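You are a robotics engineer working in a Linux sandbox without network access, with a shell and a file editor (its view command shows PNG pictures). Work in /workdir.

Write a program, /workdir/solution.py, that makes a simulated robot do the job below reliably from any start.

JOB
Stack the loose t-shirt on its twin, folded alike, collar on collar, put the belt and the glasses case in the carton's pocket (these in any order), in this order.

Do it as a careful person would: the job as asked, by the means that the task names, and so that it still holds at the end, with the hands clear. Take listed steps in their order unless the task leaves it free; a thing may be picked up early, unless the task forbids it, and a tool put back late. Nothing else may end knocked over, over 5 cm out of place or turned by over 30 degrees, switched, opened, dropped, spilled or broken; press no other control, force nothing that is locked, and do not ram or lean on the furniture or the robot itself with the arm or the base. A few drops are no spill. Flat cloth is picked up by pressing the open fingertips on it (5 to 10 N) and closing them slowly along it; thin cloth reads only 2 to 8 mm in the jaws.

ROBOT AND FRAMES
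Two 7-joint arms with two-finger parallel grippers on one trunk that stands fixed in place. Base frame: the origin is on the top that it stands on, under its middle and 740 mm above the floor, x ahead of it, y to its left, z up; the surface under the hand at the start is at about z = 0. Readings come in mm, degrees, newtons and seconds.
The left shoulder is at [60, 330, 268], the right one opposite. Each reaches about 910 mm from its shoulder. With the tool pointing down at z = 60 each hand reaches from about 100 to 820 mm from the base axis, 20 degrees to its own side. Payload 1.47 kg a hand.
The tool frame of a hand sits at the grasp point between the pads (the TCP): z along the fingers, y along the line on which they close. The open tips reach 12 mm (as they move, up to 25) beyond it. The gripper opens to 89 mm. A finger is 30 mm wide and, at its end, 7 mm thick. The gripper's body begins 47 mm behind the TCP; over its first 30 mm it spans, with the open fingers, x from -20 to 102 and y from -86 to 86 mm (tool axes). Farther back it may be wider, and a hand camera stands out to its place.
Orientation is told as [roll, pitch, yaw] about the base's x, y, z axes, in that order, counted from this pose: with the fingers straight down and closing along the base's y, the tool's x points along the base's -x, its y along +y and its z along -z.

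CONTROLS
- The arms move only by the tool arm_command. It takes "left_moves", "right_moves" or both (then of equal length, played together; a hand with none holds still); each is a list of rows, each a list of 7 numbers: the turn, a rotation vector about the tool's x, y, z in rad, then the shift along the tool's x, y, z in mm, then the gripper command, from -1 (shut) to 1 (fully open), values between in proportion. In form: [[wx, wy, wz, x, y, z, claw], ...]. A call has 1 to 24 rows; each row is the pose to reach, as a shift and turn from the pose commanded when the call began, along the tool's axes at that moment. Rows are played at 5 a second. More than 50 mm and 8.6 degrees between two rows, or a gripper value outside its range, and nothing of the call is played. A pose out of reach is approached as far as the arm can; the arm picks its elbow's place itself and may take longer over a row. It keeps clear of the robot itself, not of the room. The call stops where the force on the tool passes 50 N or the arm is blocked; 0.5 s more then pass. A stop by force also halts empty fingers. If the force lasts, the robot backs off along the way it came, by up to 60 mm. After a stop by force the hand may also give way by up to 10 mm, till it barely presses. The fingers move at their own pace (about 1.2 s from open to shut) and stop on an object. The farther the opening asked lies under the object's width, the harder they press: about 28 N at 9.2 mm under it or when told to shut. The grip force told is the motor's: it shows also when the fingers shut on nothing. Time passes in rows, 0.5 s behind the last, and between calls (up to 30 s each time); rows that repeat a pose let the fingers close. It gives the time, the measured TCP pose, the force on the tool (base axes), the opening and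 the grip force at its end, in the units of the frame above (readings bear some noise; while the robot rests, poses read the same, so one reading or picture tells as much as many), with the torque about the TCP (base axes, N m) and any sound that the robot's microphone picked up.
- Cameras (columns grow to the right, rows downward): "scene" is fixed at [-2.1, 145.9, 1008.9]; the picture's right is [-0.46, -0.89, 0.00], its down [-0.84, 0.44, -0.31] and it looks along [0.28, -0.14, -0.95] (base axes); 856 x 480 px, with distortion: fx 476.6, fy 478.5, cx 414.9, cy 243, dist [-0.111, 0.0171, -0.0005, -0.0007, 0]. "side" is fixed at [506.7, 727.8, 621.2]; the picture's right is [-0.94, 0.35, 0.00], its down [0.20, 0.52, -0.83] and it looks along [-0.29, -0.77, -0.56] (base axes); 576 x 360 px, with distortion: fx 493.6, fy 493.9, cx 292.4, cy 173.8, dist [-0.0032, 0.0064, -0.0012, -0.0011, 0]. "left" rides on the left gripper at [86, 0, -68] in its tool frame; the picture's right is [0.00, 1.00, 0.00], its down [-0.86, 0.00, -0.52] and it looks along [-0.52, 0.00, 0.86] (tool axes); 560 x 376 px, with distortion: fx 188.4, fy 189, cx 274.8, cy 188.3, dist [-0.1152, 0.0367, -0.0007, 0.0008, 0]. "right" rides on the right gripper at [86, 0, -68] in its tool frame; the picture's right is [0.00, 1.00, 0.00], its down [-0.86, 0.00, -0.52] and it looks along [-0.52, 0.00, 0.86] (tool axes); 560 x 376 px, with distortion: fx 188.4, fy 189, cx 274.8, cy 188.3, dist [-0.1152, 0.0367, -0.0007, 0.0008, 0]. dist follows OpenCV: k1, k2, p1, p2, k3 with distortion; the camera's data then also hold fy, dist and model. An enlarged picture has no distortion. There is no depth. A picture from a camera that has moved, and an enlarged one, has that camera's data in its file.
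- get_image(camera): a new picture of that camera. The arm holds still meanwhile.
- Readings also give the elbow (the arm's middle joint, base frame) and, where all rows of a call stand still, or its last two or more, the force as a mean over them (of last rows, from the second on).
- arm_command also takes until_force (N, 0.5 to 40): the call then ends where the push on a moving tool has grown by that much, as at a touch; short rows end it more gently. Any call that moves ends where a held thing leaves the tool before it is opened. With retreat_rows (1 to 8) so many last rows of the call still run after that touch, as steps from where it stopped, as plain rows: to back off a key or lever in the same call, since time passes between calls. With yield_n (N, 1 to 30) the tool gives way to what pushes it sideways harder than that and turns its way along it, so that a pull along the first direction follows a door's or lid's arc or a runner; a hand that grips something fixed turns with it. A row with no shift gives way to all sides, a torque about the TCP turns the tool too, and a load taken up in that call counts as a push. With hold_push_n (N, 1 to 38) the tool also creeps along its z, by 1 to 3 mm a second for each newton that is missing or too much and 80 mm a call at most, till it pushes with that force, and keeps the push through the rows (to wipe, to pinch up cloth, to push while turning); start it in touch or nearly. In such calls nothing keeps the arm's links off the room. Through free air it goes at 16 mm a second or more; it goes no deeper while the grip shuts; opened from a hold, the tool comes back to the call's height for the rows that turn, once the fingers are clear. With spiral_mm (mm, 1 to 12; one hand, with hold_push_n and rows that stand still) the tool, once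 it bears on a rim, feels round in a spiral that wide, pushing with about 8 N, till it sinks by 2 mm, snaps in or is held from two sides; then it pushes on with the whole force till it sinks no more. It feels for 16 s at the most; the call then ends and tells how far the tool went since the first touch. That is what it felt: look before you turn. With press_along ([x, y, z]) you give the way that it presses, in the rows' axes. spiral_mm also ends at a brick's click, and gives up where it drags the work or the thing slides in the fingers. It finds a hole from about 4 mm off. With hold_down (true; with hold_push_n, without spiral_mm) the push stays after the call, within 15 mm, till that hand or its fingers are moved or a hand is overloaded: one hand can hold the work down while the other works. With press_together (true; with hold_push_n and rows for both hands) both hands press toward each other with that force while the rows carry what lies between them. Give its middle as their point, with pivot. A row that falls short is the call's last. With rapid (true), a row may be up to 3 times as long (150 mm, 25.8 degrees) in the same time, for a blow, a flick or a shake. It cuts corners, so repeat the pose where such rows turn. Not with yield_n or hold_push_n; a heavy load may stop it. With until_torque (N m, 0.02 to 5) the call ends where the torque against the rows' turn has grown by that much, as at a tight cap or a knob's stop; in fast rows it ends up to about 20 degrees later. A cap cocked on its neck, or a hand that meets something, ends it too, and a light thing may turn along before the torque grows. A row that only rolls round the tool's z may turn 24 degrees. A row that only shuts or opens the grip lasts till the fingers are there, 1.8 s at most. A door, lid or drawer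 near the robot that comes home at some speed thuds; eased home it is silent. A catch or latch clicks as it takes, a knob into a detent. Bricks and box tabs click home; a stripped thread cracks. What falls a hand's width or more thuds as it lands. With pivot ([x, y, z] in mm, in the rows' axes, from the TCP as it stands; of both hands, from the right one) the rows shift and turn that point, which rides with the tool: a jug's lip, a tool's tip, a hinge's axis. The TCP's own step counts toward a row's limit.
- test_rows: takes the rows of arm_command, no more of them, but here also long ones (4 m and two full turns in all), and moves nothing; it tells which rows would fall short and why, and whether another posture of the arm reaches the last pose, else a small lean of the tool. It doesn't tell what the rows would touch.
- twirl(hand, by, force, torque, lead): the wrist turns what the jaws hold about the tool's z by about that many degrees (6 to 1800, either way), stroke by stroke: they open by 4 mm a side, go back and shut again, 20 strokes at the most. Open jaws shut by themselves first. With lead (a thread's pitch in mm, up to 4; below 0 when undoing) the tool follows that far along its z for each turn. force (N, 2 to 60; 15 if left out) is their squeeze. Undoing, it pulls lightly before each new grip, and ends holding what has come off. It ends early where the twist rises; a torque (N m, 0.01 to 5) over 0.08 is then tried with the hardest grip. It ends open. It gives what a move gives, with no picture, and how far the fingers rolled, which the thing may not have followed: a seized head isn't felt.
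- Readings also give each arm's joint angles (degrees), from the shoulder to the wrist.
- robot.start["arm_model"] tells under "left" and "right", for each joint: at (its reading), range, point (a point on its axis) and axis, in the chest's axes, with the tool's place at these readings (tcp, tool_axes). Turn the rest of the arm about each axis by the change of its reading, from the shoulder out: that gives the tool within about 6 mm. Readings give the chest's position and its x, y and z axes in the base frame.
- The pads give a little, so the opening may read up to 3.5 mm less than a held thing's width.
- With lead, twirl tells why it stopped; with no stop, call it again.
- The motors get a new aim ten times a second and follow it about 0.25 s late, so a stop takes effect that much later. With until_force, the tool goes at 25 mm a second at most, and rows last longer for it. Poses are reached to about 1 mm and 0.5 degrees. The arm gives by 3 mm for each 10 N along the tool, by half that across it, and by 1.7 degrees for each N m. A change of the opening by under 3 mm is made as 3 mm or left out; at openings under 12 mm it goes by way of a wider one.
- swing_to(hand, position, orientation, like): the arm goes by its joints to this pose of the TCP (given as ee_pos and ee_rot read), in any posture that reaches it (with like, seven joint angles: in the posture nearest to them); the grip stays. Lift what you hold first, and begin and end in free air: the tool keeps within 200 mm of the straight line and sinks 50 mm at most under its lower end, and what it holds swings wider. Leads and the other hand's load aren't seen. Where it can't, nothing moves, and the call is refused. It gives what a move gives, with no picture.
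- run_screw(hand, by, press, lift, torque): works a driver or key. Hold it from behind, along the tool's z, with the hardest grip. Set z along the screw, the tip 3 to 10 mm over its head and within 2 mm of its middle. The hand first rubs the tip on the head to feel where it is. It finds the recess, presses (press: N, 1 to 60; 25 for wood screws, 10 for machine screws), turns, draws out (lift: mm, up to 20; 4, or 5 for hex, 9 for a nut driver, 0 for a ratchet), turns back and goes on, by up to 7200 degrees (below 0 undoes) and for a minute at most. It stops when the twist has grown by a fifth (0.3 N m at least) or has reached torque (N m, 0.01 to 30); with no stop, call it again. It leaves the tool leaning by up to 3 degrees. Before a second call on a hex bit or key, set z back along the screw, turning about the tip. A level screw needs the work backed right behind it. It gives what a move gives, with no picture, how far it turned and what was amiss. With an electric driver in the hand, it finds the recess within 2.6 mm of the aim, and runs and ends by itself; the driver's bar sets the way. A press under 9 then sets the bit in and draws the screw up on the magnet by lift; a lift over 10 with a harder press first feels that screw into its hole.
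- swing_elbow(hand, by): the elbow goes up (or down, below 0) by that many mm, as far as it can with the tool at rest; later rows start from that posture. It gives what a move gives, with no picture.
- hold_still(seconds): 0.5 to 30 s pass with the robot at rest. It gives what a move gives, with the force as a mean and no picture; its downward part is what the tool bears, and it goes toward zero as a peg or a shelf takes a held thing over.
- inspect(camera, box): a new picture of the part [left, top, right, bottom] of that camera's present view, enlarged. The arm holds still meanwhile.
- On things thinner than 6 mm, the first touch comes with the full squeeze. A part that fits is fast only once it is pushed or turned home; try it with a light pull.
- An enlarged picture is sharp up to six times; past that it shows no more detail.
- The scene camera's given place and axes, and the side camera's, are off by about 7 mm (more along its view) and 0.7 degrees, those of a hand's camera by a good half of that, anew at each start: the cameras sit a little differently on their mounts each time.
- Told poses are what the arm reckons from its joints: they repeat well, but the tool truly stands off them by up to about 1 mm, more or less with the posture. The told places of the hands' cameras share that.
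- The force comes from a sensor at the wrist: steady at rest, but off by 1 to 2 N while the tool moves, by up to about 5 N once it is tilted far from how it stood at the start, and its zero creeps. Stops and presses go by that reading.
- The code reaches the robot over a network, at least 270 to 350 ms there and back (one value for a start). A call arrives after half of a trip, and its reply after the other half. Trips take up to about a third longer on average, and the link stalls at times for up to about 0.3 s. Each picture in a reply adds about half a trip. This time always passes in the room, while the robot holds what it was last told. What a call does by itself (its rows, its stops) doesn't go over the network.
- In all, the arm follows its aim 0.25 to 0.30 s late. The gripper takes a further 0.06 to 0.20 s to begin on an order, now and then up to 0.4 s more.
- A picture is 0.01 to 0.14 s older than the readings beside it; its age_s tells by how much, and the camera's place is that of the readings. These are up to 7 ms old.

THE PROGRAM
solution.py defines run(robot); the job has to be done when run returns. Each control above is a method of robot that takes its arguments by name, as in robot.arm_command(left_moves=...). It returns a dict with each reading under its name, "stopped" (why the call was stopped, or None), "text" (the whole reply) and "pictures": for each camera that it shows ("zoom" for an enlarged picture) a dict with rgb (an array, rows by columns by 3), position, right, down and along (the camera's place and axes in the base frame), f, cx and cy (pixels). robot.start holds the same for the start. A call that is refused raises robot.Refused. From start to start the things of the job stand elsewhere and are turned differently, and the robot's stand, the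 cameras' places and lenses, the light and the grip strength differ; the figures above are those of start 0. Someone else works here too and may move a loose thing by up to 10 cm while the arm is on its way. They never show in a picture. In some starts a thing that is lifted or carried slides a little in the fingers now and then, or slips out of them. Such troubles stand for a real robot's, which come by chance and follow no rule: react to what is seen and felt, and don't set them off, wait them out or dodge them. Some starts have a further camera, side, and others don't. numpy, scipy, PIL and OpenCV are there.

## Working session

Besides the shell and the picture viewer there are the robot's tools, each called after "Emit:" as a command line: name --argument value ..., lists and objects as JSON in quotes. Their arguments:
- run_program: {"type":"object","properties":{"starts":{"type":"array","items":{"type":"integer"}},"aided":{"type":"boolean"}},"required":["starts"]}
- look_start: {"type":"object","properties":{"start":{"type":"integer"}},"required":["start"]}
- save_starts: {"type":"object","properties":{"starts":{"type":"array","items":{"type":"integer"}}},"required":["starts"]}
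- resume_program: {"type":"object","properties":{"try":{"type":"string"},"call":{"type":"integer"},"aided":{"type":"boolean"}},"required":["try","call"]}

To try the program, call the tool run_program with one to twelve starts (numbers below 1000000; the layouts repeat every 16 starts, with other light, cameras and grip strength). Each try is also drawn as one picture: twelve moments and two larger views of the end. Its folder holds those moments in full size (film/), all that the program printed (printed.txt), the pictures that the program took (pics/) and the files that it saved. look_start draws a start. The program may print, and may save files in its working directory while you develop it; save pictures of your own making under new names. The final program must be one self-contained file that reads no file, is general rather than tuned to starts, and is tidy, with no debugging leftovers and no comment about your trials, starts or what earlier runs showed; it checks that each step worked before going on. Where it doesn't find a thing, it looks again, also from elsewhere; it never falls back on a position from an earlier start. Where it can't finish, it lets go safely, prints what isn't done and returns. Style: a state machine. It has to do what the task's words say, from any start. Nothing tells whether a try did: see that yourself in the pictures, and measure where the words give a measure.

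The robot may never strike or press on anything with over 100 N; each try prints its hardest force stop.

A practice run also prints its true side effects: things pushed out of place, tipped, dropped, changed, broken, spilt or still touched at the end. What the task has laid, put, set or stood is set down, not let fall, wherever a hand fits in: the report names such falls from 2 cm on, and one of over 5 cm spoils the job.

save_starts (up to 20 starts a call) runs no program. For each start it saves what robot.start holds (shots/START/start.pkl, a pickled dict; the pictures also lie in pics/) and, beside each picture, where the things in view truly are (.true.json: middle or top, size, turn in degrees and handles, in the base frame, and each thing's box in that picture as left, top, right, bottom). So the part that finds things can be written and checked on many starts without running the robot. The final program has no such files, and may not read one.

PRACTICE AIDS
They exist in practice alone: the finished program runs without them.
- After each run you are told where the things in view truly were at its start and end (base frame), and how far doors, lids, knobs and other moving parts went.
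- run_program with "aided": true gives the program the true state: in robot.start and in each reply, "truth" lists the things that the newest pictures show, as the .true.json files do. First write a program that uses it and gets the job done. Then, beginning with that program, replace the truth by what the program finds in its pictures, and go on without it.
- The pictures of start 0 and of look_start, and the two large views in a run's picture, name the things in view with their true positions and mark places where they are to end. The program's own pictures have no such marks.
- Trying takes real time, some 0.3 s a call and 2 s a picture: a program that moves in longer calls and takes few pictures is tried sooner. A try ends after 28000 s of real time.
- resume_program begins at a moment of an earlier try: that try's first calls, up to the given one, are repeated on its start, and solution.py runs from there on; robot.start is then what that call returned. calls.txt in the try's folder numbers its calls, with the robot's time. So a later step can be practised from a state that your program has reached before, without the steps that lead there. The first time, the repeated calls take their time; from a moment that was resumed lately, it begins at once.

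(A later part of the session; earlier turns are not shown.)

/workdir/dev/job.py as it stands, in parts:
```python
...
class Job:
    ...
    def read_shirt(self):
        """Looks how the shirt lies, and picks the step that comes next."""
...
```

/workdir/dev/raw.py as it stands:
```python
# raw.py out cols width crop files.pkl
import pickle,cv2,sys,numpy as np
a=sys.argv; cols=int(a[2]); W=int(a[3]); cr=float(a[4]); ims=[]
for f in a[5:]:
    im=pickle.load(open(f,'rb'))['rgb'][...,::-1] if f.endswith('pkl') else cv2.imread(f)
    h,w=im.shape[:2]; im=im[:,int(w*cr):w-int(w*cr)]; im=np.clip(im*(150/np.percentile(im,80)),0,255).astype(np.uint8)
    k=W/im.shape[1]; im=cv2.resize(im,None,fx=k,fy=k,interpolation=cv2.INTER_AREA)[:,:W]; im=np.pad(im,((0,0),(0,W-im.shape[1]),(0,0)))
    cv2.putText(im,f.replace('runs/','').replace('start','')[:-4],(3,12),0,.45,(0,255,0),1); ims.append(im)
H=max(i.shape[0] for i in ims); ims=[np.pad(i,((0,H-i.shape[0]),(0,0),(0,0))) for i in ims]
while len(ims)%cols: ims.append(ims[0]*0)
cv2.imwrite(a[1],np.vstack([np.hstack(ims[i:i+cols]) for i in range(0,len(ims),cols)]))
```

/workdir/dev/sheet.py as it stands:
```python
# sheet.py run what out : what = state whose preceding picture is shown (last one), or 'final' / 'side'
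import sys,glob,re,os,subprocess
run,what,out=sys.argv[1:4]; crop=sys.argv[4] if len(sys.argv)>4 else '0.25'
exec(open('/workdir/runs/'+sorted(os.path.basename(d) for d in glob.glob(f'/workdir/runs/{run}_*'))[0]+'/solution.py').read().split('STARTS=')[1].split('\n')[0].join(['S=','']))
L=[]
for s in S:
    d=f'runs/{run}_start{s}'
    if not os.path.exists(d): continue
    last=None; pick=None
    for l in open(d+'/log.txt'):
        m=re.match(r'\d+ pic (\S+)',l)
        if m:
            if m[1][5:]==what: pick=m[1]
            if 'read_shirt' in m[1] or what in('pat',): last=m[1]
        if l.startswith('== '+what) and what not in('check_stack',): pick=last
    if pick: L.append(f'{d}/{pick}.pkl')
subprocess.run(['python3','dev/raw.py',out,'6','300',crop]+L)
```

Emit:
run_program --starts '[224,225,226,227,228,229,230,231,232,233,234,235]'

```text
start 224: the program ran to its end; ended at 322 s after 137 calls; force stops 0; side effects: none; picture: runs/021_start224/film.png
truly, at the start (base frame, mm): yellow t-shirt middle [536.0, -81.0, 30.0], its own corners (two of the hem, then the upper outer ends) [[505.0, -103.0, 7.0], [533.0, -100.0, 1.0], [609.0, -153.0, 1.0], [488.0, 11.0, 1.0]], the middle of its top edge [573.0, -47.0, 1.0], 21% lying open; belt middle [129.0, 42.0, 13.0], turned -114.0 degrees; carton's pocket top [446.0, 108.0, 4.0], turned -88.0 degrees; glasses case middle [225.0, 121.0, 18.0], turned 17.0 degrees; folded yellow t-shirt middle [437.0, 269.0, 14.0], turned -88.0 degrees; returns carton middle [441.0, 227.0, 23.0], turned -88.0 degrees; scrap tray middle [378.0, 517.0, 20.0], turned -90.0 degrees; little bottle middle [456.0, -501.0, 39.0], turned -120.0 degrees; little bottle middle [324.0, -497.0, 39.0], turned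 -45.0 degrees; soap middle [390.0, -525.0, 28.0], turned -82.0 degrees
truly, at the end (base frame, mm): yellow t-shirt middle [447.0, 270.0, 37.0], its own corners (two of the hem, then the upper outer ends) [[543.0, 300.0, 44.0], [540.0, 225.0, 33.0], [477.0, 229.0, 34.0], [487.0, 303.0, 40.0]], the middle of its top edge [523.0, 273.0, 57.0], 27% lying open; belt middle [371.0, 107.0, 17.0], turned -171.0 degrees; carton's pocket top [446.0, 108.0, 4.0], turned -88.0 degrees; glasses case middle [500.0, 108.0, 22.0], turned 92.0 degrees; little bottle middle [324.0, -497.0, 39.0], turned -45.0 degrees; little bottle middle [456.0, -501.0, 39.0], turned -120.0 degrees; soap middle [390.0, -525.0, 28.0], turned -82.0 degrees; nail brush middle [324.0, -565.0, 35.0], turned -96.0 degrees; little bottle middle [456.0, -565.0, 39.0], turned -95.0 degrees; scrap tray middle [378.0, 517.0, 20.0], turned -90.0 degrees; soap middle [390.0, -605.0, 28.0], turned -96.0 degrees; little bottle middle [456.0, -629.0, 39.0], turned -70.0 degrees; gift box middle [338.0, -565.0, 17.0], turned 0.0 degrees; blue roller middle [398.0, 654.0, 40.0], turned -90.0 degrees; folded yellow t-shirt middle [438.0, 269.0, 14.0], turned -88.0 degrees; returns carton middle [441.0, 227.0, 23.0], turned -88.0 degrees

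start 225: the program ran to its end; ended at 358 s after 157 calls; force stops 0; side effects: none; picture: runs/021_start225/film.png
truly, at the start (base frame, mm): yellow t-shirt middle [431.0, 84.0, 30.0], its own corners (two of the hem, then the upper outer ends) [[404.0, 58.0, 8.0], [431.0, 65.0, 1.0], [514.0, 22.0, 1.0], [372.0, 169.0, 1.0]], the middle of its top edge [463.0, 123.0, 1.0], 22% lying open; belt middle [192.0, 356.0, 13.0], turned -164.0 degrees; carton's pocket top [463.0, 307.0, 4.0], turned -92.0 degrees; glasses case middle [210.0, 522.0, 18.0], turned 22.0 degrees; little bottle middle [456.0, -301.0, 39.0], turned -120.0 degrees; little bottle middle [324.0, -297.0, 39.0], turned -45.0 degrees
truly, at the end (base frame, mm): yellow t-shirt middle [474.0, 466.0, 38.0], its own corners (two of the hem, then the upper outer ends) [[566.0, 482.0, 38.0], [558.0, 445.0, 36.0], [482.0, 406.0, 36.0], [524.0, 519.0, 34.0]], the middle of its top edge [580.0, 455.0, 28.0], 25% lying open; belt middle [388.0, 311.0, 17.0], turned 74.0 degrees; carton's pocket top [464.0, 308.0, 4.0], turned -92.0 degrees; glasses case middle [517.0, 306.0, 22.0], turned -93.0 degrees; little bottle middle [456.0, -429.0, 39.0], turned -70.0 degrees; soap middle [390.0, -405.0, 28.0], turned -96.0 degrees; nail brush middle [324.0, -365.0, 35.0], turned -96.0 degrees; little bottle middle [456.0, -365.0, 39.0], turned -95.0 degrees; folded yellow t-shirt middle [468.0, 471.0, 14.0], turned -93.0 degrees; returns carton middle [469.0, 427.0, 23.0], turned -92.0 degrees; soap middle [390.0, -325.0, 28.0], turned -82.0 degrees; little bottle middle [324.0, -297.0, 39.0], turned -45.0 degrees; little bottle middle [456.0, -301.0, 39.0], turned -120.0 degrees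; gift box middle [338.0, -365.0, 17.0], turned 0.0 degrees; pink towel middle [338.0, -646.0, 4.0], its own corners [[188.0, -502.0, 3.0], [196.0, -780.0, 7.0], [487.0, -793.0, 3.0], [487.0, -497.0, 3.0]], 97% lying open; scrap tray middle [378.0, 717.0, 20.0], turned -90.0 degrees

start 226: the program ran to its end; ended at 315 s after 137 calls; force stops 0; side effects: none; picture: runs/021_start226/film.png
truly, at the start (base frame, mm): yellow t-shirt middle [463.0, -113.0, 30.0], its own corners (two of the hem, then the upper outer ends) [[428.0, -128.0, 7.0], [455.0, -131.0, 1.0], [516.0, -202.0, 1.0], [440.0, -12.0, 1.0]], the middle of its top edge [507.0, -90.0, 1.0], 21% lying open; belt middle [243.0, 125.0, 13.0], turned -174.0 degrees; carton's pocket top [433.0, 116.0, 4.0], turned -90.0 degrees; glasses case middle [176.0, 239.0, 18.0], turned 157.0 degrees; folded yellow t-shirt middle [431.0, 277.0, 14.0], turned -91.0 degrees; returns carton middle [433.0, 235.0, 23.0], turned -90.0 degrees; scrap tray middle [378.0, 517.0, 20.0], turned -90.0 degrees; blue roller middle [398.0, 654.0, 40.0], turned -90.0 degrees; blue roller middle [398.0, 706.0, 40.0], turned -90.0 degrees
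truly, at the end (base frame, mm): yellow t-shirt middle [443.0, 272.0, 39.0], its own corners (two of the hem, then the upper outer ends) [[487.0, 285.0, 26.0], [536.0, 200.0, 31.0], [463.0, 228.0, 31.0], [458.0, 347.0, 28.0]], the middle of its top edge [550.0, 284.0, 19.0], 26% lying open; belt middle [362.0, 115.0, 17.0], turned 96.0 degrees; carton's pocket top [433.0, 116.0, 4.0], turned -90.0 degrees; glasses case middle [493.0, 118.0, 22.0], turned -90.0 degrees; little bottle middle [324.0, -497.0, 39.0], turned -45.0 degrees; little bottle middle [456.0, -501.0, 39.0], turned -120.0 degrees; soap middle [390.0, -525.0, 28.0], turned -82.0 degrees; nail brush middle [324.0, -565.0, 35.0], turned -96.0 degrees; little bottle middle [456.0, -565.0, 39.0], turned -95.0 degrees; scrap tray middle [378.0, 517.0, 20.0], turned -90.0 degrees; soap middle [390.0, -605.0, 28.0], turned -96.0 degrees; little bottle middle [456.0, -629.0, 39.0], turned -70.0 degrees; gift box middle [338.0, -565.0, 17.0], turned 0.0 degrees; folded yellow t-shirt middle [431.0, 277.0, 14.0], turned -91.0 degrees; blue roller middle [398.0, 654.0, 40.0], turned -90.0 degrees; returns carton middle [433.0, 235.0, 23.0], turned -90.0 degrees

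start 227: the program ran to its end; ended at 316 s after 139 calls; force stops 0; side effects: none; picture: runs/021_start227/film.png
truly, at the start (base frame, mm): yellow t-shirt middle [456.0, -105.0, 30.0], its own corners (two of the hem, then the upper outer ends) [[419.0, -113.0, 7.0], [446.0, -121.0, 1.0], [495.0, -200.0, 1.0], [448.0, -1.0, 1.0]], the middle of its top edge [503.0, -88.0, 1.0], 21% lying open; belt middle [217.0, 68.0, 13.0], turned 11.0 degrees; carton's pocket top [457.0, 115.0, 4.0], turned -91.0 degrees; glasses case middle [80.0, 150.0, 18.0], turned -31.0 degrees; folded yellow t-shirt middle [458.0, 277.0, 14.0], turned -92.0 degrees; returns carton middle [460.0, 234.0, 23.0], turned -91.0 degrees; scrap tray middle [328.0, 517.0, 20.0], turned -90.0 degrees
truly, at the end (base frame, mm): yellow t-shirt middle [466.0, 279.0, 38.0], its own corners (two of the hem, then the upper outer ends) [[571.0, 303.0, 31.0], [534.0, 219.0, 26.0], [473.0, 229.0, 36.0], [501.0, 310.0, 38.0]], the middle of its top edge [579.0, 276.0, 29.0], 26% lying open; belt middle [380.0, 115.0, 17.0], turned -20.0 degrees; carton's pocket top [457.0, 115.0, 4.0], turned -91.0 degrees; glasses case middle [511.0, 116.0, 22.0], turned -92.0 degrees; little bottle middle [406.0, -501.0, 39.0], turned -120.0 degrees; soap middle [340.0, -525.0, 28.0], turned -82.0 degrees; little bottle middle [406.0, -565.0, 39.0], turned -95.0 degrees; little bottle middle [274.0, -497.0, 39.0], turned -45.0 degrees; nail brush middle [274.0, -565.0, 35.0], turned -96.0 degrees; scrap tray middle [328.0, 517.0, 20.0], turned -90.0 degrees; soap middle [340.0, -605.0, 28.0], turned -96.0 degrees; little bottle middle [406.0, -629.0, 39.0], turned -70.0 degrees; blue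 roller middle [348.0, 654.0, 40.0], turned -90.0 degrees; folded yellow t-shirt middle [459.0, 277.0, 14.0], turned -92.0 degrees; gift box middle [288.0, -565.0, 17.0], turned 0.0 degrees; returns carton middle [460.0, 234.0, 23.0], turned -91.0 degrees

start 228: the program ran to its end; ended at 310 s after 137 calls; force stops 0; side effects: none; picture: runs/021_start228/film.png
truly, at the start (base frame, mm): yellow t-shirt middle [518.0, -103.0, 30.0], its own corners (two of the hem, then the upper outer ends) [[482.0, -115.0, 8.0], [510.0, -120.0, 1.0], [567.0, -193.0, 1.0], [500.0, 0.0, 1.0]], the middle of its top edge [563.0, -81.0, 2.0], 21% lying open; belt middle [139.0, 177.0, 13.0], turned -34.0 degrees; carton's pocket top [453.0, 116.0, 4.0], turned -92.0 degrees; glasses case middle [231.0, 173.0, 18.0], turned 179.0 degrees; folded yellow t-shirt middle [456.0, 278.0, 14.0], turned -92.0 degrees; returns carton middle [457.0, 235.0, 23.0], turned -92.0 degrees; scrap tray middle [378.0, 517.0, 20.0], turned -90.0 degrees
truly, at the end (base frame, mm): yellow t-shirt middle [459.0, 279.0, 37.0], its own corners (two of the hem, then the upper outer ends) [[551.0, 294.0, 39.0], [555.0, 241.0, 36.0], [478.0, 259.0, 35.0], [502.0, 314.0, 33.0]], the middle of its top edge [569.0, 277.0, 28.0], 26% lying open; belt middle [380.0, 120.0, 17.0], turned -66.0 degrees; carton's pocket top [453.0, 116.0, 4.0], turned -92.0 degrees; glasses case middle [505.0, 114.0, 22.0], turned -92.0 degrees; little bottle middle [324.0, -497.0, 39.0], turned -45.0 degrees; little bottle middle [456.0, -501.0, 39.0], turned -120.0 degrees; soap middle [390.0, -525.0, 28.0], turned -82.0 degrees; nail brush middle [324.0, -565.0, 35.0], turned -96.0 degrees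; little bottle middle [456.0, -565.0, 39.0], turned -95.0 degrees; scrap tray middle [378.0, 517.0, 20.0], turned -90.0 degrees; soap middle [390.0, -605.0, 28.0], turned -96.0 degrees; little bottle middle [456.0, -629.0, 39.0], turned -70.0 degrees; gift box middle [338.0, -565.0, 17.0], turned 0.0 degrees; blue roller middle [398.0, 654.0, 40.0], turned -90.0 degrees; folded yellow t-shirt middle [457.0, 278.0, 14.0], turned -92.0 degrees; returns carton middle [457.0, 235.0, 23.0], turned -92.0 degrees

start 229: the program ran to its end; ended at 318 s after 137 calls; force stops 0; side effects: none; picture: runs/021_start229/film.png
truly, at the start (base frame, mm): yellow t-shirt middle [489.0, -113.0, 30.0], its own corners (two of the hem, then the upper outer ends) [[454.0, -129.0, 7.0], [481.0, -131.0, 1.0], [545.0, -199.0, 1.0], [461.0, -13.0, 1.0]], the middle of its top edge [531.0, -88.0, 1.0], 21% lying open; belt middle [227.0, 73.0, 13.0], turned -96.0 degrees; carton's pocket top [431.0, 111.0, 4.0], turned -92.0 degrees; glasses case middle [173.0, 235.0, 18.0], turned 42.0 degrees; returns carton middle [435.0, 229.0, 23.0], turned -92.0 degrees; folded yellow t-shirt middle [435.0, 272.0, 14.0], turned -93.0 degrees
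truly, at the end (base frame, mm): yellow t-shirt middle [443.0, 275.0, 39.0], its own corners (two of the hem, then the upper outer ends) [[545.0, 292.0, 36.0], [549.0, 231.0, 33.0], [458.0, 212.0, 43.0], [466.0, 351.0, 39.0]], the middle of its top edge [536.0, 279.0, 65.0], 24% lying open; belt middle [359.0, 114.0, 17.0], turned -158.0 degrees; carton's pocket top [431.0, 111.0, 4.0], turned -92.0 degrees; glasses case middle [486.0, 108.0, 22.0], turned 88.0 degrees; little bottle middle [324.0, -497.0, 39.0], turned -45.0 degrees; little bottle middle [456.0, -501.0, 39.0], turned -120.0 degrees; soap middle [390.0, -525.0, 28.0], turned -82.0 degrees; nail brush middle [324.0, -565.0, 35.0], turned -96.0 degrees; little bottle middle [456.0, -565.0, 39.0], turned -95.0 degrees; scrap tray middle [378.0, 517.0, 20.0], turned -90.0 degrees; soap middle [390.0, -605.0, 28.0], turned -96.0 degrees; little bottle middle [456.0, -629.0, 39.0], turned -70.0 degrees; gift box middle [338.0, -565.0, 17.0], turned 0.0 degrees; folded yellow t-shirt middle [435.0, 272.0, 14.0], turned -93.0 degrees; blue roller middle [398.0, 654.0, 40.0], turned -90.0 degrees; returns carton middle [435.0, 229.0, 23.0], turned -92.0 degrees

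start 230: the program ran to its end; ended at 307 s after 137 calls; force stops 0; side effects: none; picture: runs/021_start230/film.png
truly, at the start (base frame, mm): yellow t-shirt middle [490.0, -109.0, 30.0], its own corners (two of the hem, then the upper outer ends) [[452.0, -110.0, 8.0], [476.0, -123.0, 1.0], [510.0, -210.0, 1.0], [502.0, -6.0, 1.0]], the middle of its top edge [539.0, -101.0, 1.0], 21% lying open; belt middle [187.0, 109.0, 13.0], turned -90.0 degrees; carton's pocket top [436.0, 104.0, 4.0], turned -89.0 degrees; glasses case middle [186.0, 244.0, 18.0], turned -31.0 degrees; folded yellow t-shirt middle [431.0, 266.0, 14.0], turned -90.0 degrees; returns carton middle [434.0, 223.0, 23.0], turned -89.0 degrees; scrap tray middle [378.0, 517.0, 20.0], turned -90.0 degrees
truly, at the end (base frame, mm): yellow t-shirt middle [433.0, 264.0, 38.0], its own corners (two of the hem, then the upper outer ends) [[510.0, 267.0, 28.0], [513.0, 222.0, 29.0], [452.0, 216.0, 38.0], [468.0, 302.0, 34.0]], the middle of its top edge [548.0, 271.0, 24.0], 28% lying open; belt middle [364.0, 103.0, 17.0], turned -118.0 degrees; carton's pocket top [436.0, 104.0, 4.0], turned -89.0 degrees; glasses case middle [490.0, 103.0, 22.0], turned 92.0 degrees; little bottle middle [324.0, -497.0, 39.0], turned -45.0 degrees; little bottle middle [456.0, -501.0, 39.0], turned -120.0 degrees; soap middle [390.0, -525.0, 28.0], turned -82.0 degrees; nail brush middle [324.0, -565.0, 35.0], turned -96.0 degrees; little bottle middle [456.0, -565.0, 39.0], turned -95.0 degrees; scrap tray middle [378.0, 517.0, 20.0], turned -90.0 degrees; soap middle [390.0, -605.0, 28.0], turned -96.0 degrees; little bottle middle [456.0, -629.0, 39.0], turned -70.0 degrees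; gift box middle [338.0, -565.0, 17.0], turned 0.0 degrees; blue roller middle [398.0, 654.0, 40.0], turned -90.0 degrees; folded yellow t-shirt middle [432.0, 266.0, 14.0], turned -89.0 degrees; returns carton middle [434.0, 223.0, 23.0], turned -89.0 degrees

start 231: the program ran to its end; ended at 319 s after 138 calls; force stops 0; side effects: none; picture: runs/021_start231/film.png
truly, at the start (base frame, mm): yellow t-shirt middle [506.0, -123.0, 30.0], its own corners (two of the hem, then the upper outer ends) [[470.0, -133.0, 8.0], [496.0, -139.0, 1.0], [550.0, -216.0, 1.0], [494.0, -19.0, 1.0]], the middle of its top edge [552.0, -104.0, 1.0], 22% lying open; belt middle [176.0, 89.0, 13.0], turned 110.0 degrees; carton's pocket top [507.0, 114.0, 4.0], turned -86.0 degrees; glasses case middle [225.0, 294.0, 18.0], turned 164.0 degrees; folded yellow t-shirt middle [494.0, 275.0, 14.0], turned -87.0 degrees; returns carton middle [500.0, 233.0, 23.0], turned -86.0 degrees; scrap tray middle [378.0, 517.0, 20.0], turned -90.0 degrees; blue roller middle [398.0, 654.0, 40.0], turned -90.0 degrees
truly, at the end (base frame, mm): yellow t-shirt middle [504.0, 274.0, 36.0], its own corners (two of the hem, then the upper outer ends) [[595.0, 306.0, 32.0], [595.0, 229.0, 30.0], [539.0, 234.0, 34.0], [539.0, 321.0, 34.0]], the middle of its top edge [614.0, 289.0, 16.0], 28% lying open; belt middle [433.0, 110.0, 17.0], turned 83.0 degrees; carton's pocket top [507.0, 114.0, 4.0], turned -86.0 degrees; glasses case middle [561.0, 117.0, 22.0], turned 93.0 degrees; little bottle middle [324.0, -497.0, 39.0], turned -45.0 degrees; little bottle middle [456.0, -501.0, 39.0], turned -120.0 degrees; soap middle [390.0, -525.0, 28.0], turned -82.0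 degrees; nail brush middle [324.0, -565.0, 35.0], turned -96.0 degrees; little bottle middle [456.0, -565.0, 39.0], turned -95.0 degrees; scrap tray middle [378.0, 517.0, 20.0], turned -90.0 degrees; soap middle [390.0, -605.0, 28.0], turned -96.0 degrees; little bottle middle [456.0, -629.0, 39.0], turned -70.0 degrees; gift box middle [338.0, -565.0, 17.0], turned 0.0 degrees; blue roller middle [398.0, 654.0, 40.0], turned -90.0 degrees; folded yellow t-shirt middle [495.0, 275.0, 14.0], turned -87.0 degrees; blue roller middle [398.0, 706.0, 40.0], turned -90.0 degrees

start 232: the program ran to its end; ended at 357 s after 157 calls; force stops 0; side effects: none; picture: runs/021_start232/film.png
truly, at the start (base frame, mm): yellow t-shirt middle [521.0, 205.0, 30.0], its own corners (two of the hem, then the upper outer ends) [[494.0, 179.0, 8.0], [521.0, 186.0, 1.0], [604.0, 144.0, 1.0], [461.0, 290.0, 1.0]], the middle of its top edge [553.0, 244.0, 1.0], 21% lying open; belt middle [141.0, 600.0, 13.0], turned 0.0 degrees; carton's pocket top [424.0, 409.0, 4.0], turned -91.0 degrees; glasses case middle [180.0, 440.0, 18.0], turned -99.0 degrees; little bottle middle [456.0, -201.0, 39.0], turned -120.0 degrees; soap middle [390.0, -225.0, 28.0], turned -82.0 degrees; little bottle middle [324.0, -197.0, 39.0], turned -45.0 degrees; little bottle middle [456.0, -265.0, 39.0], turned -95.0 degrees; nail brush middle [324.0, -265.0, 35.0], turned -96.0 degrees; soap middle [390.0, -305.0, 28.0], turned -96.0 degrees; little bottle middle [456.0, -329.0, 39.0], turned -70.0 degrees; gift box middle [338.0, -265.0, 17.0], turned 0.0 degrees
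truly, at the end (base frame, mm): yellow t-shirt middle [438.0, 578.0, 37.0], its own corners (two of the hem, then the upper outer ends) [[543.0, 611.0, 32.0], [528.0, 560.0, 35.0], [473.0, 537.0, 37.0], [442.0, 629.0, 39.0]], the middle of its top edge [545.0, 589.0, 24.0], 26% lying open; belt middle [357.0, 406.0, 17.0], turned -150.0 degrees; carton's pocket top [426.0, 408.0, 4.0], turned -91.0 degrees; glasses case middle [485.0, 406.0, 22.0], turned -91.0 degrees; returns carton middle [427.0, 527.0, 23.0], turned -91.0 degrees; little bottle middle [456.0, -329.0, 39.0], turned -70.0 degrees; pink towel middle [338.0, -546.0, 4.0], its own corners [[188.0, -402.0, 3.0], [196.0, -680.0, 7.0], [487.0, -693.0, 3.0], [487.0, -397.0, 3.0]], 97% lying open; folded yellow t-shirt middle [426.0, 570.0, 14.0], turned -91.0 degrees; soap middle [390.0, -305.0, 28.0], turned -96.0 degrees; nail brush middle [324.0, -265.0, 35.0], turned -96.0 degrees; little bottle middle [456.0, -265.0, 39.0], turned -95.0 degrees; soap middle [390.0, -225.0, 28.0], turned -82.0 degrees; gift box middle [338.0, -265.0, 17.0], turned 0.0 degrees; little bottle middle [324.0, -197.0, 39.0], turned -45.0 degrees; little bottle middle [456.0, -201.0, 39.0], turned -120.0 degrees

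start 233: the program ran to its end; ended at 306 s after 137 calls; force stops 0; side effects: none; picture: runs/021_start233/film.png
truly, at the start (base frame, mm): yellow t-shirt middle [456.0, -116.0, 30.0], its own corners (two of the hem, then the upper outer ends) [[428.0, -141.0, 7.0], [455.0, -135.0, 1.0], [536.0, -180.0, 1.0], [399.0, -29.0, 1.0]], the middle of its top edge [489.0, -79.0, 1.0], 21% lying open; belt middle [193.0, 66.0, 13.0], turned -146.0 degrees; carton's pocket top [433.0, 116.0, 4.0], turned -90.0 degrees; glasses case middle [60.0, 162.0, 18.0], turned -151.0 degrees; folded yellow t-shirt middle [431.0, 277.0, 14.0], turned -91.0 degrees; returns carton middle [433.0, 235.0, 23.0], turned -90.0 degrees; scrap tray middle [378.0, 517.0, 20.0], turned -90.0 degrees
truly, at the end (base frame, mm): yellow t-shirt middle [440.0, 280.0, 37.0], its own corners (two of the hem, then the upper outer ends) [[538.0, 312.0, 31.0], [516.0, 201.0, 29.0], [454.0, 193.0, 46.0], [482.0, 331.0, 34.0]], the middle of its top edge [552.0, 287.0, 19.0], 28% lying open; belt middle [358.0, 120.0, 17.0], turned -176.0 degrees; carton's pocket top [433.0, 116.0, 4.0], turned -90.0 degrees; glasses case middle [486.0, 116.0, 22.0], turned -91.0 degrees; little bottle middle [324.0, -497.0, 39.0], turned -45.0 degrees; little bottle middle [456.0, -501.0, 39.0], turned -120.0 degrees; soap middle [390.0, -525.0, 28.0], turned -82.0 degrees; nail brush middle [324.0, -565.0, 35.0], turned -96.0 degrees; little bottle middle [456.0, -565.0, 39.0], turned -95.0 degrees; scrap tray middle [378.0, 517.0, 20.0], turned -90.0 degrees; soap middle [390.0, -605.0, 28.0], turned -96.0 degrees; little bottle middle [456.0, -629.0, 39.0], turned -70.0 degrees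; gift box middle [338.0, -565.0, 17.0], turned 0.0 degrees; folded yellow t-shirt middle [431.0, 278.0, 14.0], turned -91.0 degrees; blue roller middle [398.0, 654.0, 40.0], turned -90.0 degrees; returns carton middle [433.0, 235.0, 23.0], turned -90.0 degrees

start 234: the program ran to its end; ended at 320 s after 138 calls; force stops 0; side effects: none; picture: runs/021_start234/film.png
truly, at the start (base frame, mm): yellow t-shirt middle [489.0, -102.0, 30.0], its own corners (two of the hem, then the upper outer ends) [[460.0, -126.0, 8.0], [487.0, -121.0, 1.0], [567.0, -170.0, 1.0], [436.0, -13.0, 1.0]], the middle of its top edge [524.0, -66.0, 1.0], 21% lying open; belt middle [158.0, 17.0, 13.0], turned 46.0 degrees; carton's pocket top [412.0, 118.0, 4.0], turned -89.0 degrees; glasses case middle [89.0, 174.0, 18.0], turned 16.0 degrees; returns carton middle [410.0, 237.0, 23.0], turned -89.0 degrees; folded yellow t-shirt middle [407.0, 280.0, 14.0], turned -90.0 degrees; little bottle middle [456.0, -501.0, 39.0], turned -120.0 degrees; little bottle middle [324.0, -497.0, 39.0], turned -45.0 degrees; scrap tray middle [378.0, 517.0, 20.0], turned -90.0 degrees; soap middle [390.0, -525.0, 28.0], turned -82.0 degrees
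truly, at the end (base frame, mm): yellow t-shirt middle [407.0, 282.0, 38.0], its own corners (two of the hem, then the upper outer ends) [[474.0, 278.0, 27.0], [486.0, 247.0, 28.0], [441.0, 229.0, 43.0], [442.0, 335.0, 38.0]], the middle of its top edge [521.0, 289.0, 25.0], 26% lying open; belt middle [339.0, 118.0, 17.0], turned 17.0 degrees; carton's pocket top [412.0, 118.0, 4.0], turned -89.0 degrees; glasses case middle [466.0, 119.0, 22.0], turned 91.0 degrees; little bottle middle [324.0, -497.0, 39.0], turned -45.0 degrees; little bottle middle [456.0, -501.0, 39.0], turned -120.0 degrees; soap middle [390.0, -525.0, 28.0], turned -82.0 degrees; nail brush middle [324.0, -565.0, 35.0], turned -96.0 degrees; little bottle middle [456.0, -565.0, 39.0], turned -95.0 degrees; scrap tray middle [378.0, 517.0, 20.0], turned -90.0 degrees; soap middle [390.0, -605.0, 28.0], turned -96.0 degrees; little bottle middle [456.0, -629.0, 39.0], turned -70.0 degrees; gift box middle [338.0, -565.0, 17.0], turned 0.0 degrees; folded yellow t-shirt middle [407.0, 280.0, 14.0], turned -90.0 degrees; blue roller middle [398.0, 654.0, 40.0], turned -90.0 degrees; returns carton middle [410.0, 237.0, 23.0], turned -89.0 degrees

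start 235: the program ran to its end; ended at 374 s after 157 calls; force stops 0; side effects: none; picture: runs/021_start235/film.png
truly, at the start (base frame, mm): yellow t-shirt middle [429.0, 187.0, 30.0], its own corners (two of the hem, then the upper outer ends) [[392.0, 180.0, 7.0], [418.0, 171.0, 1.0], [465.0, 91.0, 1.0], [425.0, 291.0, 1.0]], the middle of its top edge [477.0, 202.0, 1.0], 21% lying open; belt middle [178.0, 378.0, 13.0], turned -170.0 degrees; carton's pocket top [421.0, 417.0, 4.0], turned -89.0 degrees; glasses case middle [78.0, 536.0, 18.0], turned -162.0 degrees; little bottle middle [456.0, -201.0, 39.0], turned -120.0 degrees; little bottle middle [324.0, -197.0, 39.0], turned -45.0 degrees; soap middle [390.0, -225.0, 28.0], turned -82.0 degrees; little bottle middle [456.0, -265.0, 39.0], turned -95.0 degrees; nail brush middle [324.0, -265.0, 35.0], turned -96.0 degrees
truly, at the end (base frame, mm): yellow t-shirt middle [426.0, 584.0, 39.0], its own corners (two of the hem, then the upper outer ends) [[521.0, 590.0, 35.0], [508.0, 543.0, 32.0], [444.0, 529.0, 40.0], [417.0, 656.0, 34.0]], the middle of its top edge [539.0, 617.0, 28.0], 24% lying open; belt middle [351.0, 410.0, 17.0], turned 71.0 degrees; carton's pocket top [422.0, 419.0, 4.0], turned -88.0 degrees; glasses case middle [481.0, 422.0, 22.0], turned 92.0 degrees; returns carton middle [419.0, 538.0, 23.0], turned -88.0 degrees; little bottle middle [456.0, -329.0, 39.0], turned -70.0 degrees; pink towel middle [338.0, -546.0, 4.0], its own corners [[188.0, -402.0, 3.0], [196.0, -680.0, 7.0], [487.0, -693.0, 3.0], [487.0, -397.0, 3.0]], 97% lying open; soap middle [390.0, -305.0, 28.0], turned -96.0 degrees; folded yellow t-shirt middle [416.0, 581.0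, 14.0], turned -89.0 degrees; nail brush middle [324.0, -265.0, 35.0], turned -96.0 degrees; little bottle middle [456.0, -265.0, 39.0], turned -95.0 degrees; soap middle [390.0, -225.0, 28.0], turned -82.0 degrees; gift box middle [338.0, -265.0, 17.0], turned 0.0 degrees; little bottle middle [324.0, -197.0, 39.0], turned -45.0 degrees; little bottle middle [456.0, -201.0, 39.0], turned -120.0 degrees
```

```bash
cd /workdir; python3 dev/sheet.py 021 check_stack v/c.png; python3 dev/sheet.py 021 side1 v/s.png 0.1; cat > dev/nth.py <<'E'
# nth.py run n out crop : n-th read_shirt picture (0-based) of each start
import sys,glob,subprocess
run,n,out=sys.argv[1:4]; L=[]
for d in sorted(glob.glob(f'runs/{run}_start*'),key=lambda d:int(d.split('start')[1])):
    f=sorted(glob.glob(d+'/p*read_shirt.pkl'))
    if len(f)>int(n): L.append(f[int(n)])
subprocess.run(['python3','dev/raw.py',out,'6','300',sys.argv[4] if len(sys.argv)>4 else '0.3']+L)
E
for d in runs/021_start*; do echo "${d#*start} $(grep -E '^stack over' $d/log.txt | tail -1 | cut -c11-) | $(grep -E '^shirt' $d/log.txt | sed -E 's/.* L ([0-9]+).* W ([0-9]+).*/\1x\2/' | tr '\n' ' ') $(grep -c TROUBLE $d/log.txt) $(grep hover $d/log.txt | sed 's/.*\] \[/[/' | tr '\n' ' ')"; done
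```

```text
224  [[11.2, -0.3], [-7.1, 9.7]] sail [27.1, 6.6] 913 0.9 | 204x186 285x379 428x321 432x252 436x187  0 [1.2, -6.4] [2.5, 0.5] 
225  [[17.4, -7.0], [-6.4, -0.8]] sail [17.1, -0.1] 806 0.9 | 209x182 287x388 433x322 435x250 434x179 435x179  0 [-0.6, 2.2] [-0.2, -4.3] 
226  [[29.2, -7.2], [-5.1, 16.4]] sail [28.4, -1.8] 927 0.8 | 209x182 289x389 434x321 433x261 434x187  0 [-1.1, -2.6] [-1.5, -2.0] 
227  [[26.9, -4.3], [-7.3, 1.9]] sail [31.0, 12.0] 846 0.9 | 208x183 269x403 426x322 431x257 431x197  0 [3.1, -1.1] [1.3, 1.2] 
228  [[23.4, 1.3], [-7.3, 1.1]] sail [13.9, 7.6] 816 0.8 | 207x185 292x323 427x322 433x257 435x195  0 [-1.4, -7.9] [2.5, -4.0] 
229  [[14.7, -0.1], [-6.9, -3.5]] sail [15.6, 11.9] 841 0.9 | 206x183 291x369 429x321 431x240 433x179  0 [4.2, -6.9] [-0.5, -0.0] 
230  [[26.7, -5.8], [-7.0, 6.0]] sail [18.7, 12.3] 824 0.9 | 207x182 270x394 436x319 433x248 432x182  0 [-4.0, -8.8] [1.4, 0.4] 
231  [[31.1, -3.2], [-8.0, 21.0]] sail [30.8, -3.5] 863 0.8 | 208x185 280x354 430x319 434x250 436x183  0 [-2.1, 5.9] [1.8, -0.7] 
232  [[28.5, 10.4], [-7.6, -3.6]] sail [26.1, 16.8] 804 0.9 | 207x182 282x387 430x321 433x268 432x192 432x192  0 [1.0, -1.8] [2.5, -6.5] 
233  [[30.0, 6.8], [-5.7, 7.4]] sail [27.1, 13.3] 809 0.8 | 207x181 274x391 431x320 436x246 436x186  0 [0.0, -10.9] [-1.0, -3.5] 
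234  [[16.1, -2.8], [-7.2, -3.5]] sail [16.9, 18.0] 811 0.9 | 208x182 272x388 423x321 428x251 432x189  0 [-3.1, -8.9] [-2.5, -2.0] 
235  [[24.6, -4.8], [-8.3, -2.6]] sail [34.3, 27.1] 840 0.9 | 209x183 288x379 433x322 436x259 443x176 442x176  0 [-1.2, -2.8] [-5.2, -1.8] 
```

View /workdir/v/c.png

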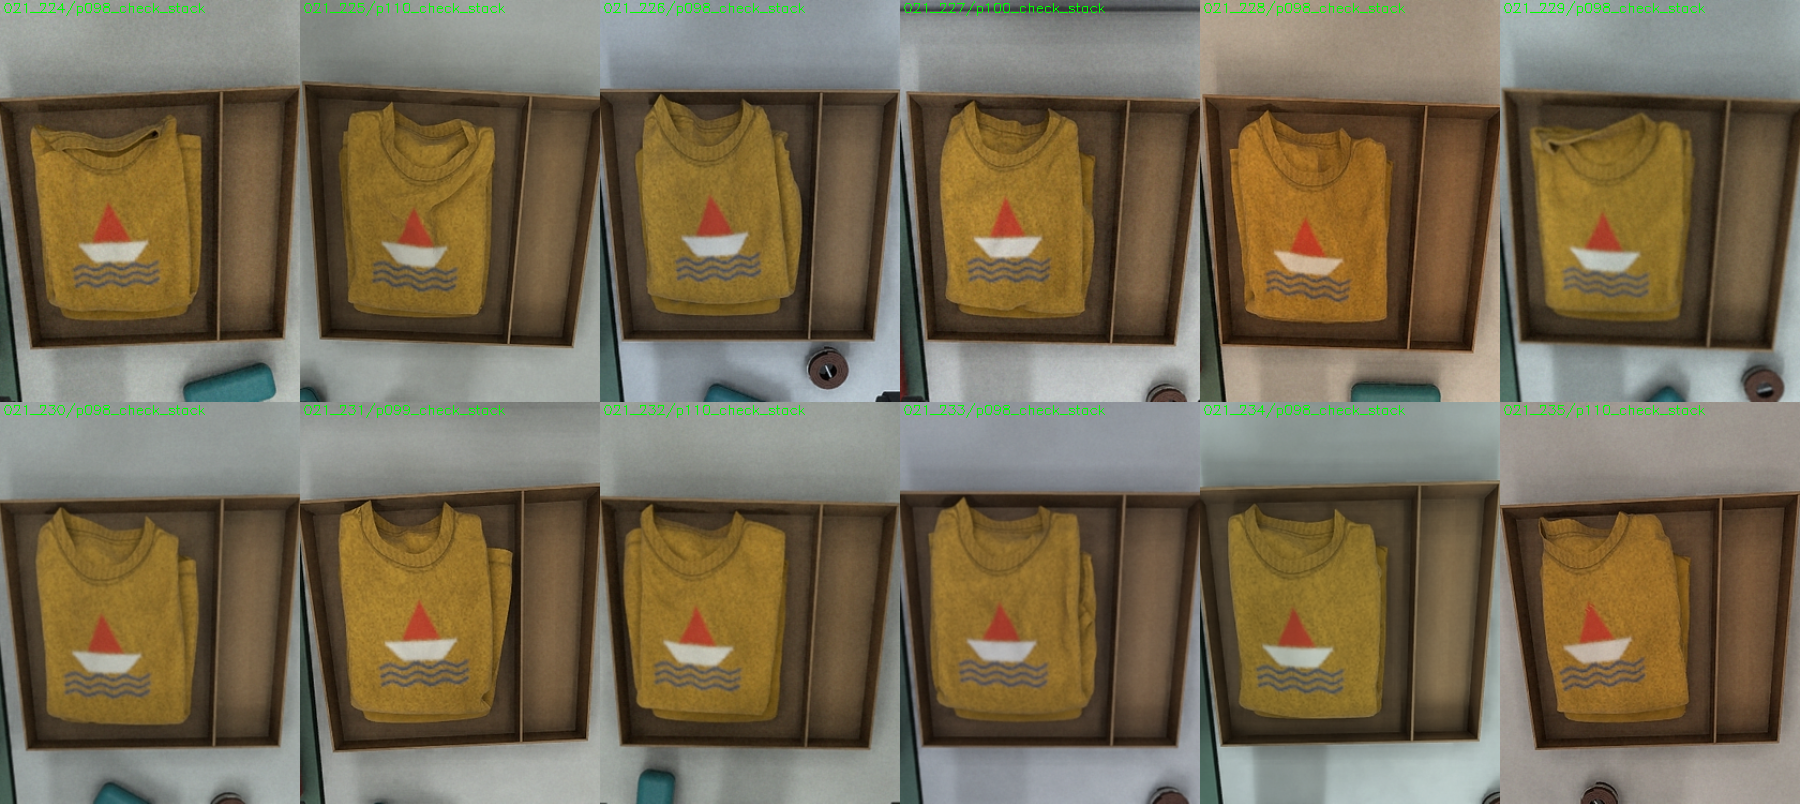

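View /workdir/v/s.png

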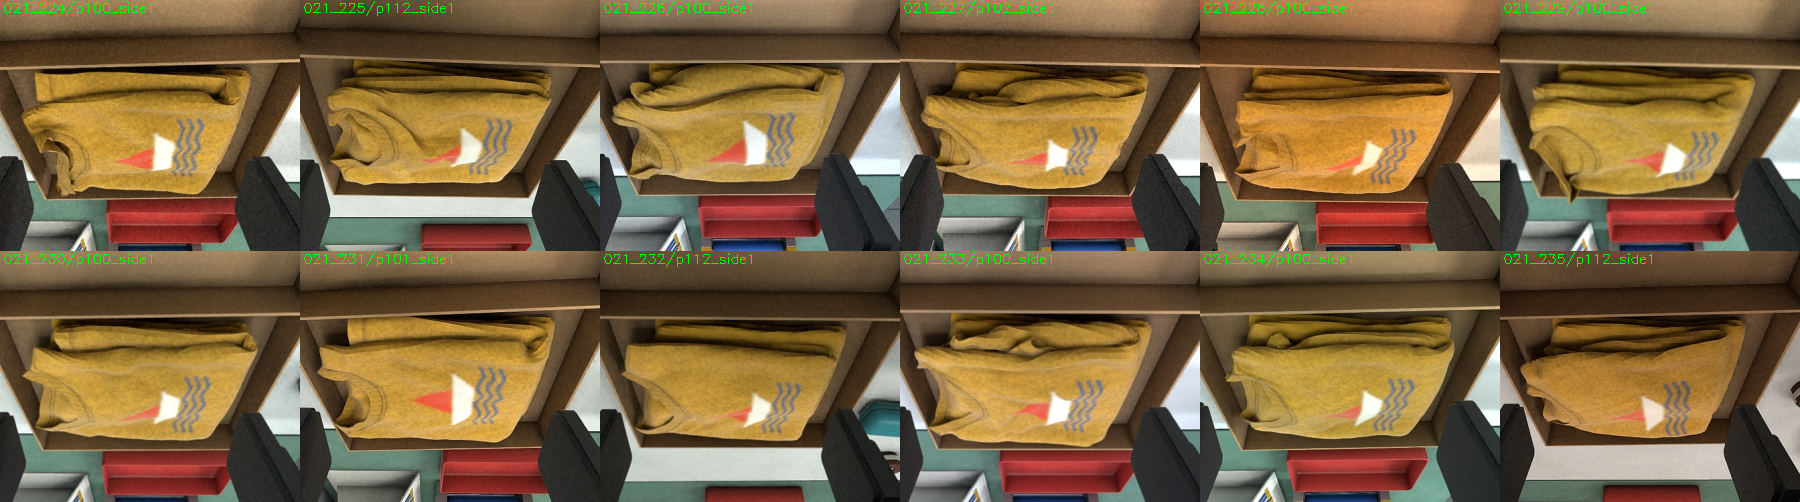

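```bash
cd /workdir && python3 dev/nth.py 021 4 v/c.png 0.31; python3 dev/sheet.py 021 half v/s.png 0.0; python3 dev/nth.py 021 2 v/f.png 0.22; for d in runs/021_start*; do echo "${d#*start} $(grep -E '^first' $d/log.txt | cut -c14-) $(grep -E '^shirt' $d/log.txt | sed -n 5p | sed -E 's/.*False //')"; done
```

```text
224  [76.2, 84.4, 85.5] centre [622.3, -73.9] [[88, 92], [92, 85], [98, 67]]
225  [83.0, 88.0, 89.0] centre [616.0, 6.0] [[84, 88], [85, 87], [76, 80]]
226  [79.0, 86.0, 97.0] centre [613.0, -65.0] [[91, 93], [87, 84], [86, 66]]
227  [59.0, 79.0, 94.0] centre [614.0, -65.0] [[98, 98], [96, 77], [99, 59]]
228  [80.0, 87.0, 95.0] centre [619.0, -71.0] [[96, 97], [92, 88], [95, 77]]
229  [63.0, 73.0, 74.0] centre [615.0, -73.0] [[88, 89], [89, 81], [95, 62]]
230  [77.4, 82.7, 83.2] centre [613.5, -71.5] [[87, 91], [91, 82], [99, 66]]
231  [78.0, 86.0, 86.0] centre [618.0, -75.0] [[91, 91], [91, 85], [94, 68]]
232  [91.0, 101.0, 108.0] centre [620.0, 41.0] [[95, 96], [82, 89], [73, 80]]
233  [78.0, 82.0, 78.0] centre [617.0, -68.0] [[90, 93], [90, 87], [84, 72]]
234  [73.8, 79.7, 88.1] centre [624.2, -65.9] [[93, 94], [95, 82], [107, 57]]
235  [90.0, 95.0, 93.0] centre [625.0, 33.0] [[82, 83], [84, 87], [78, 79]]
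```

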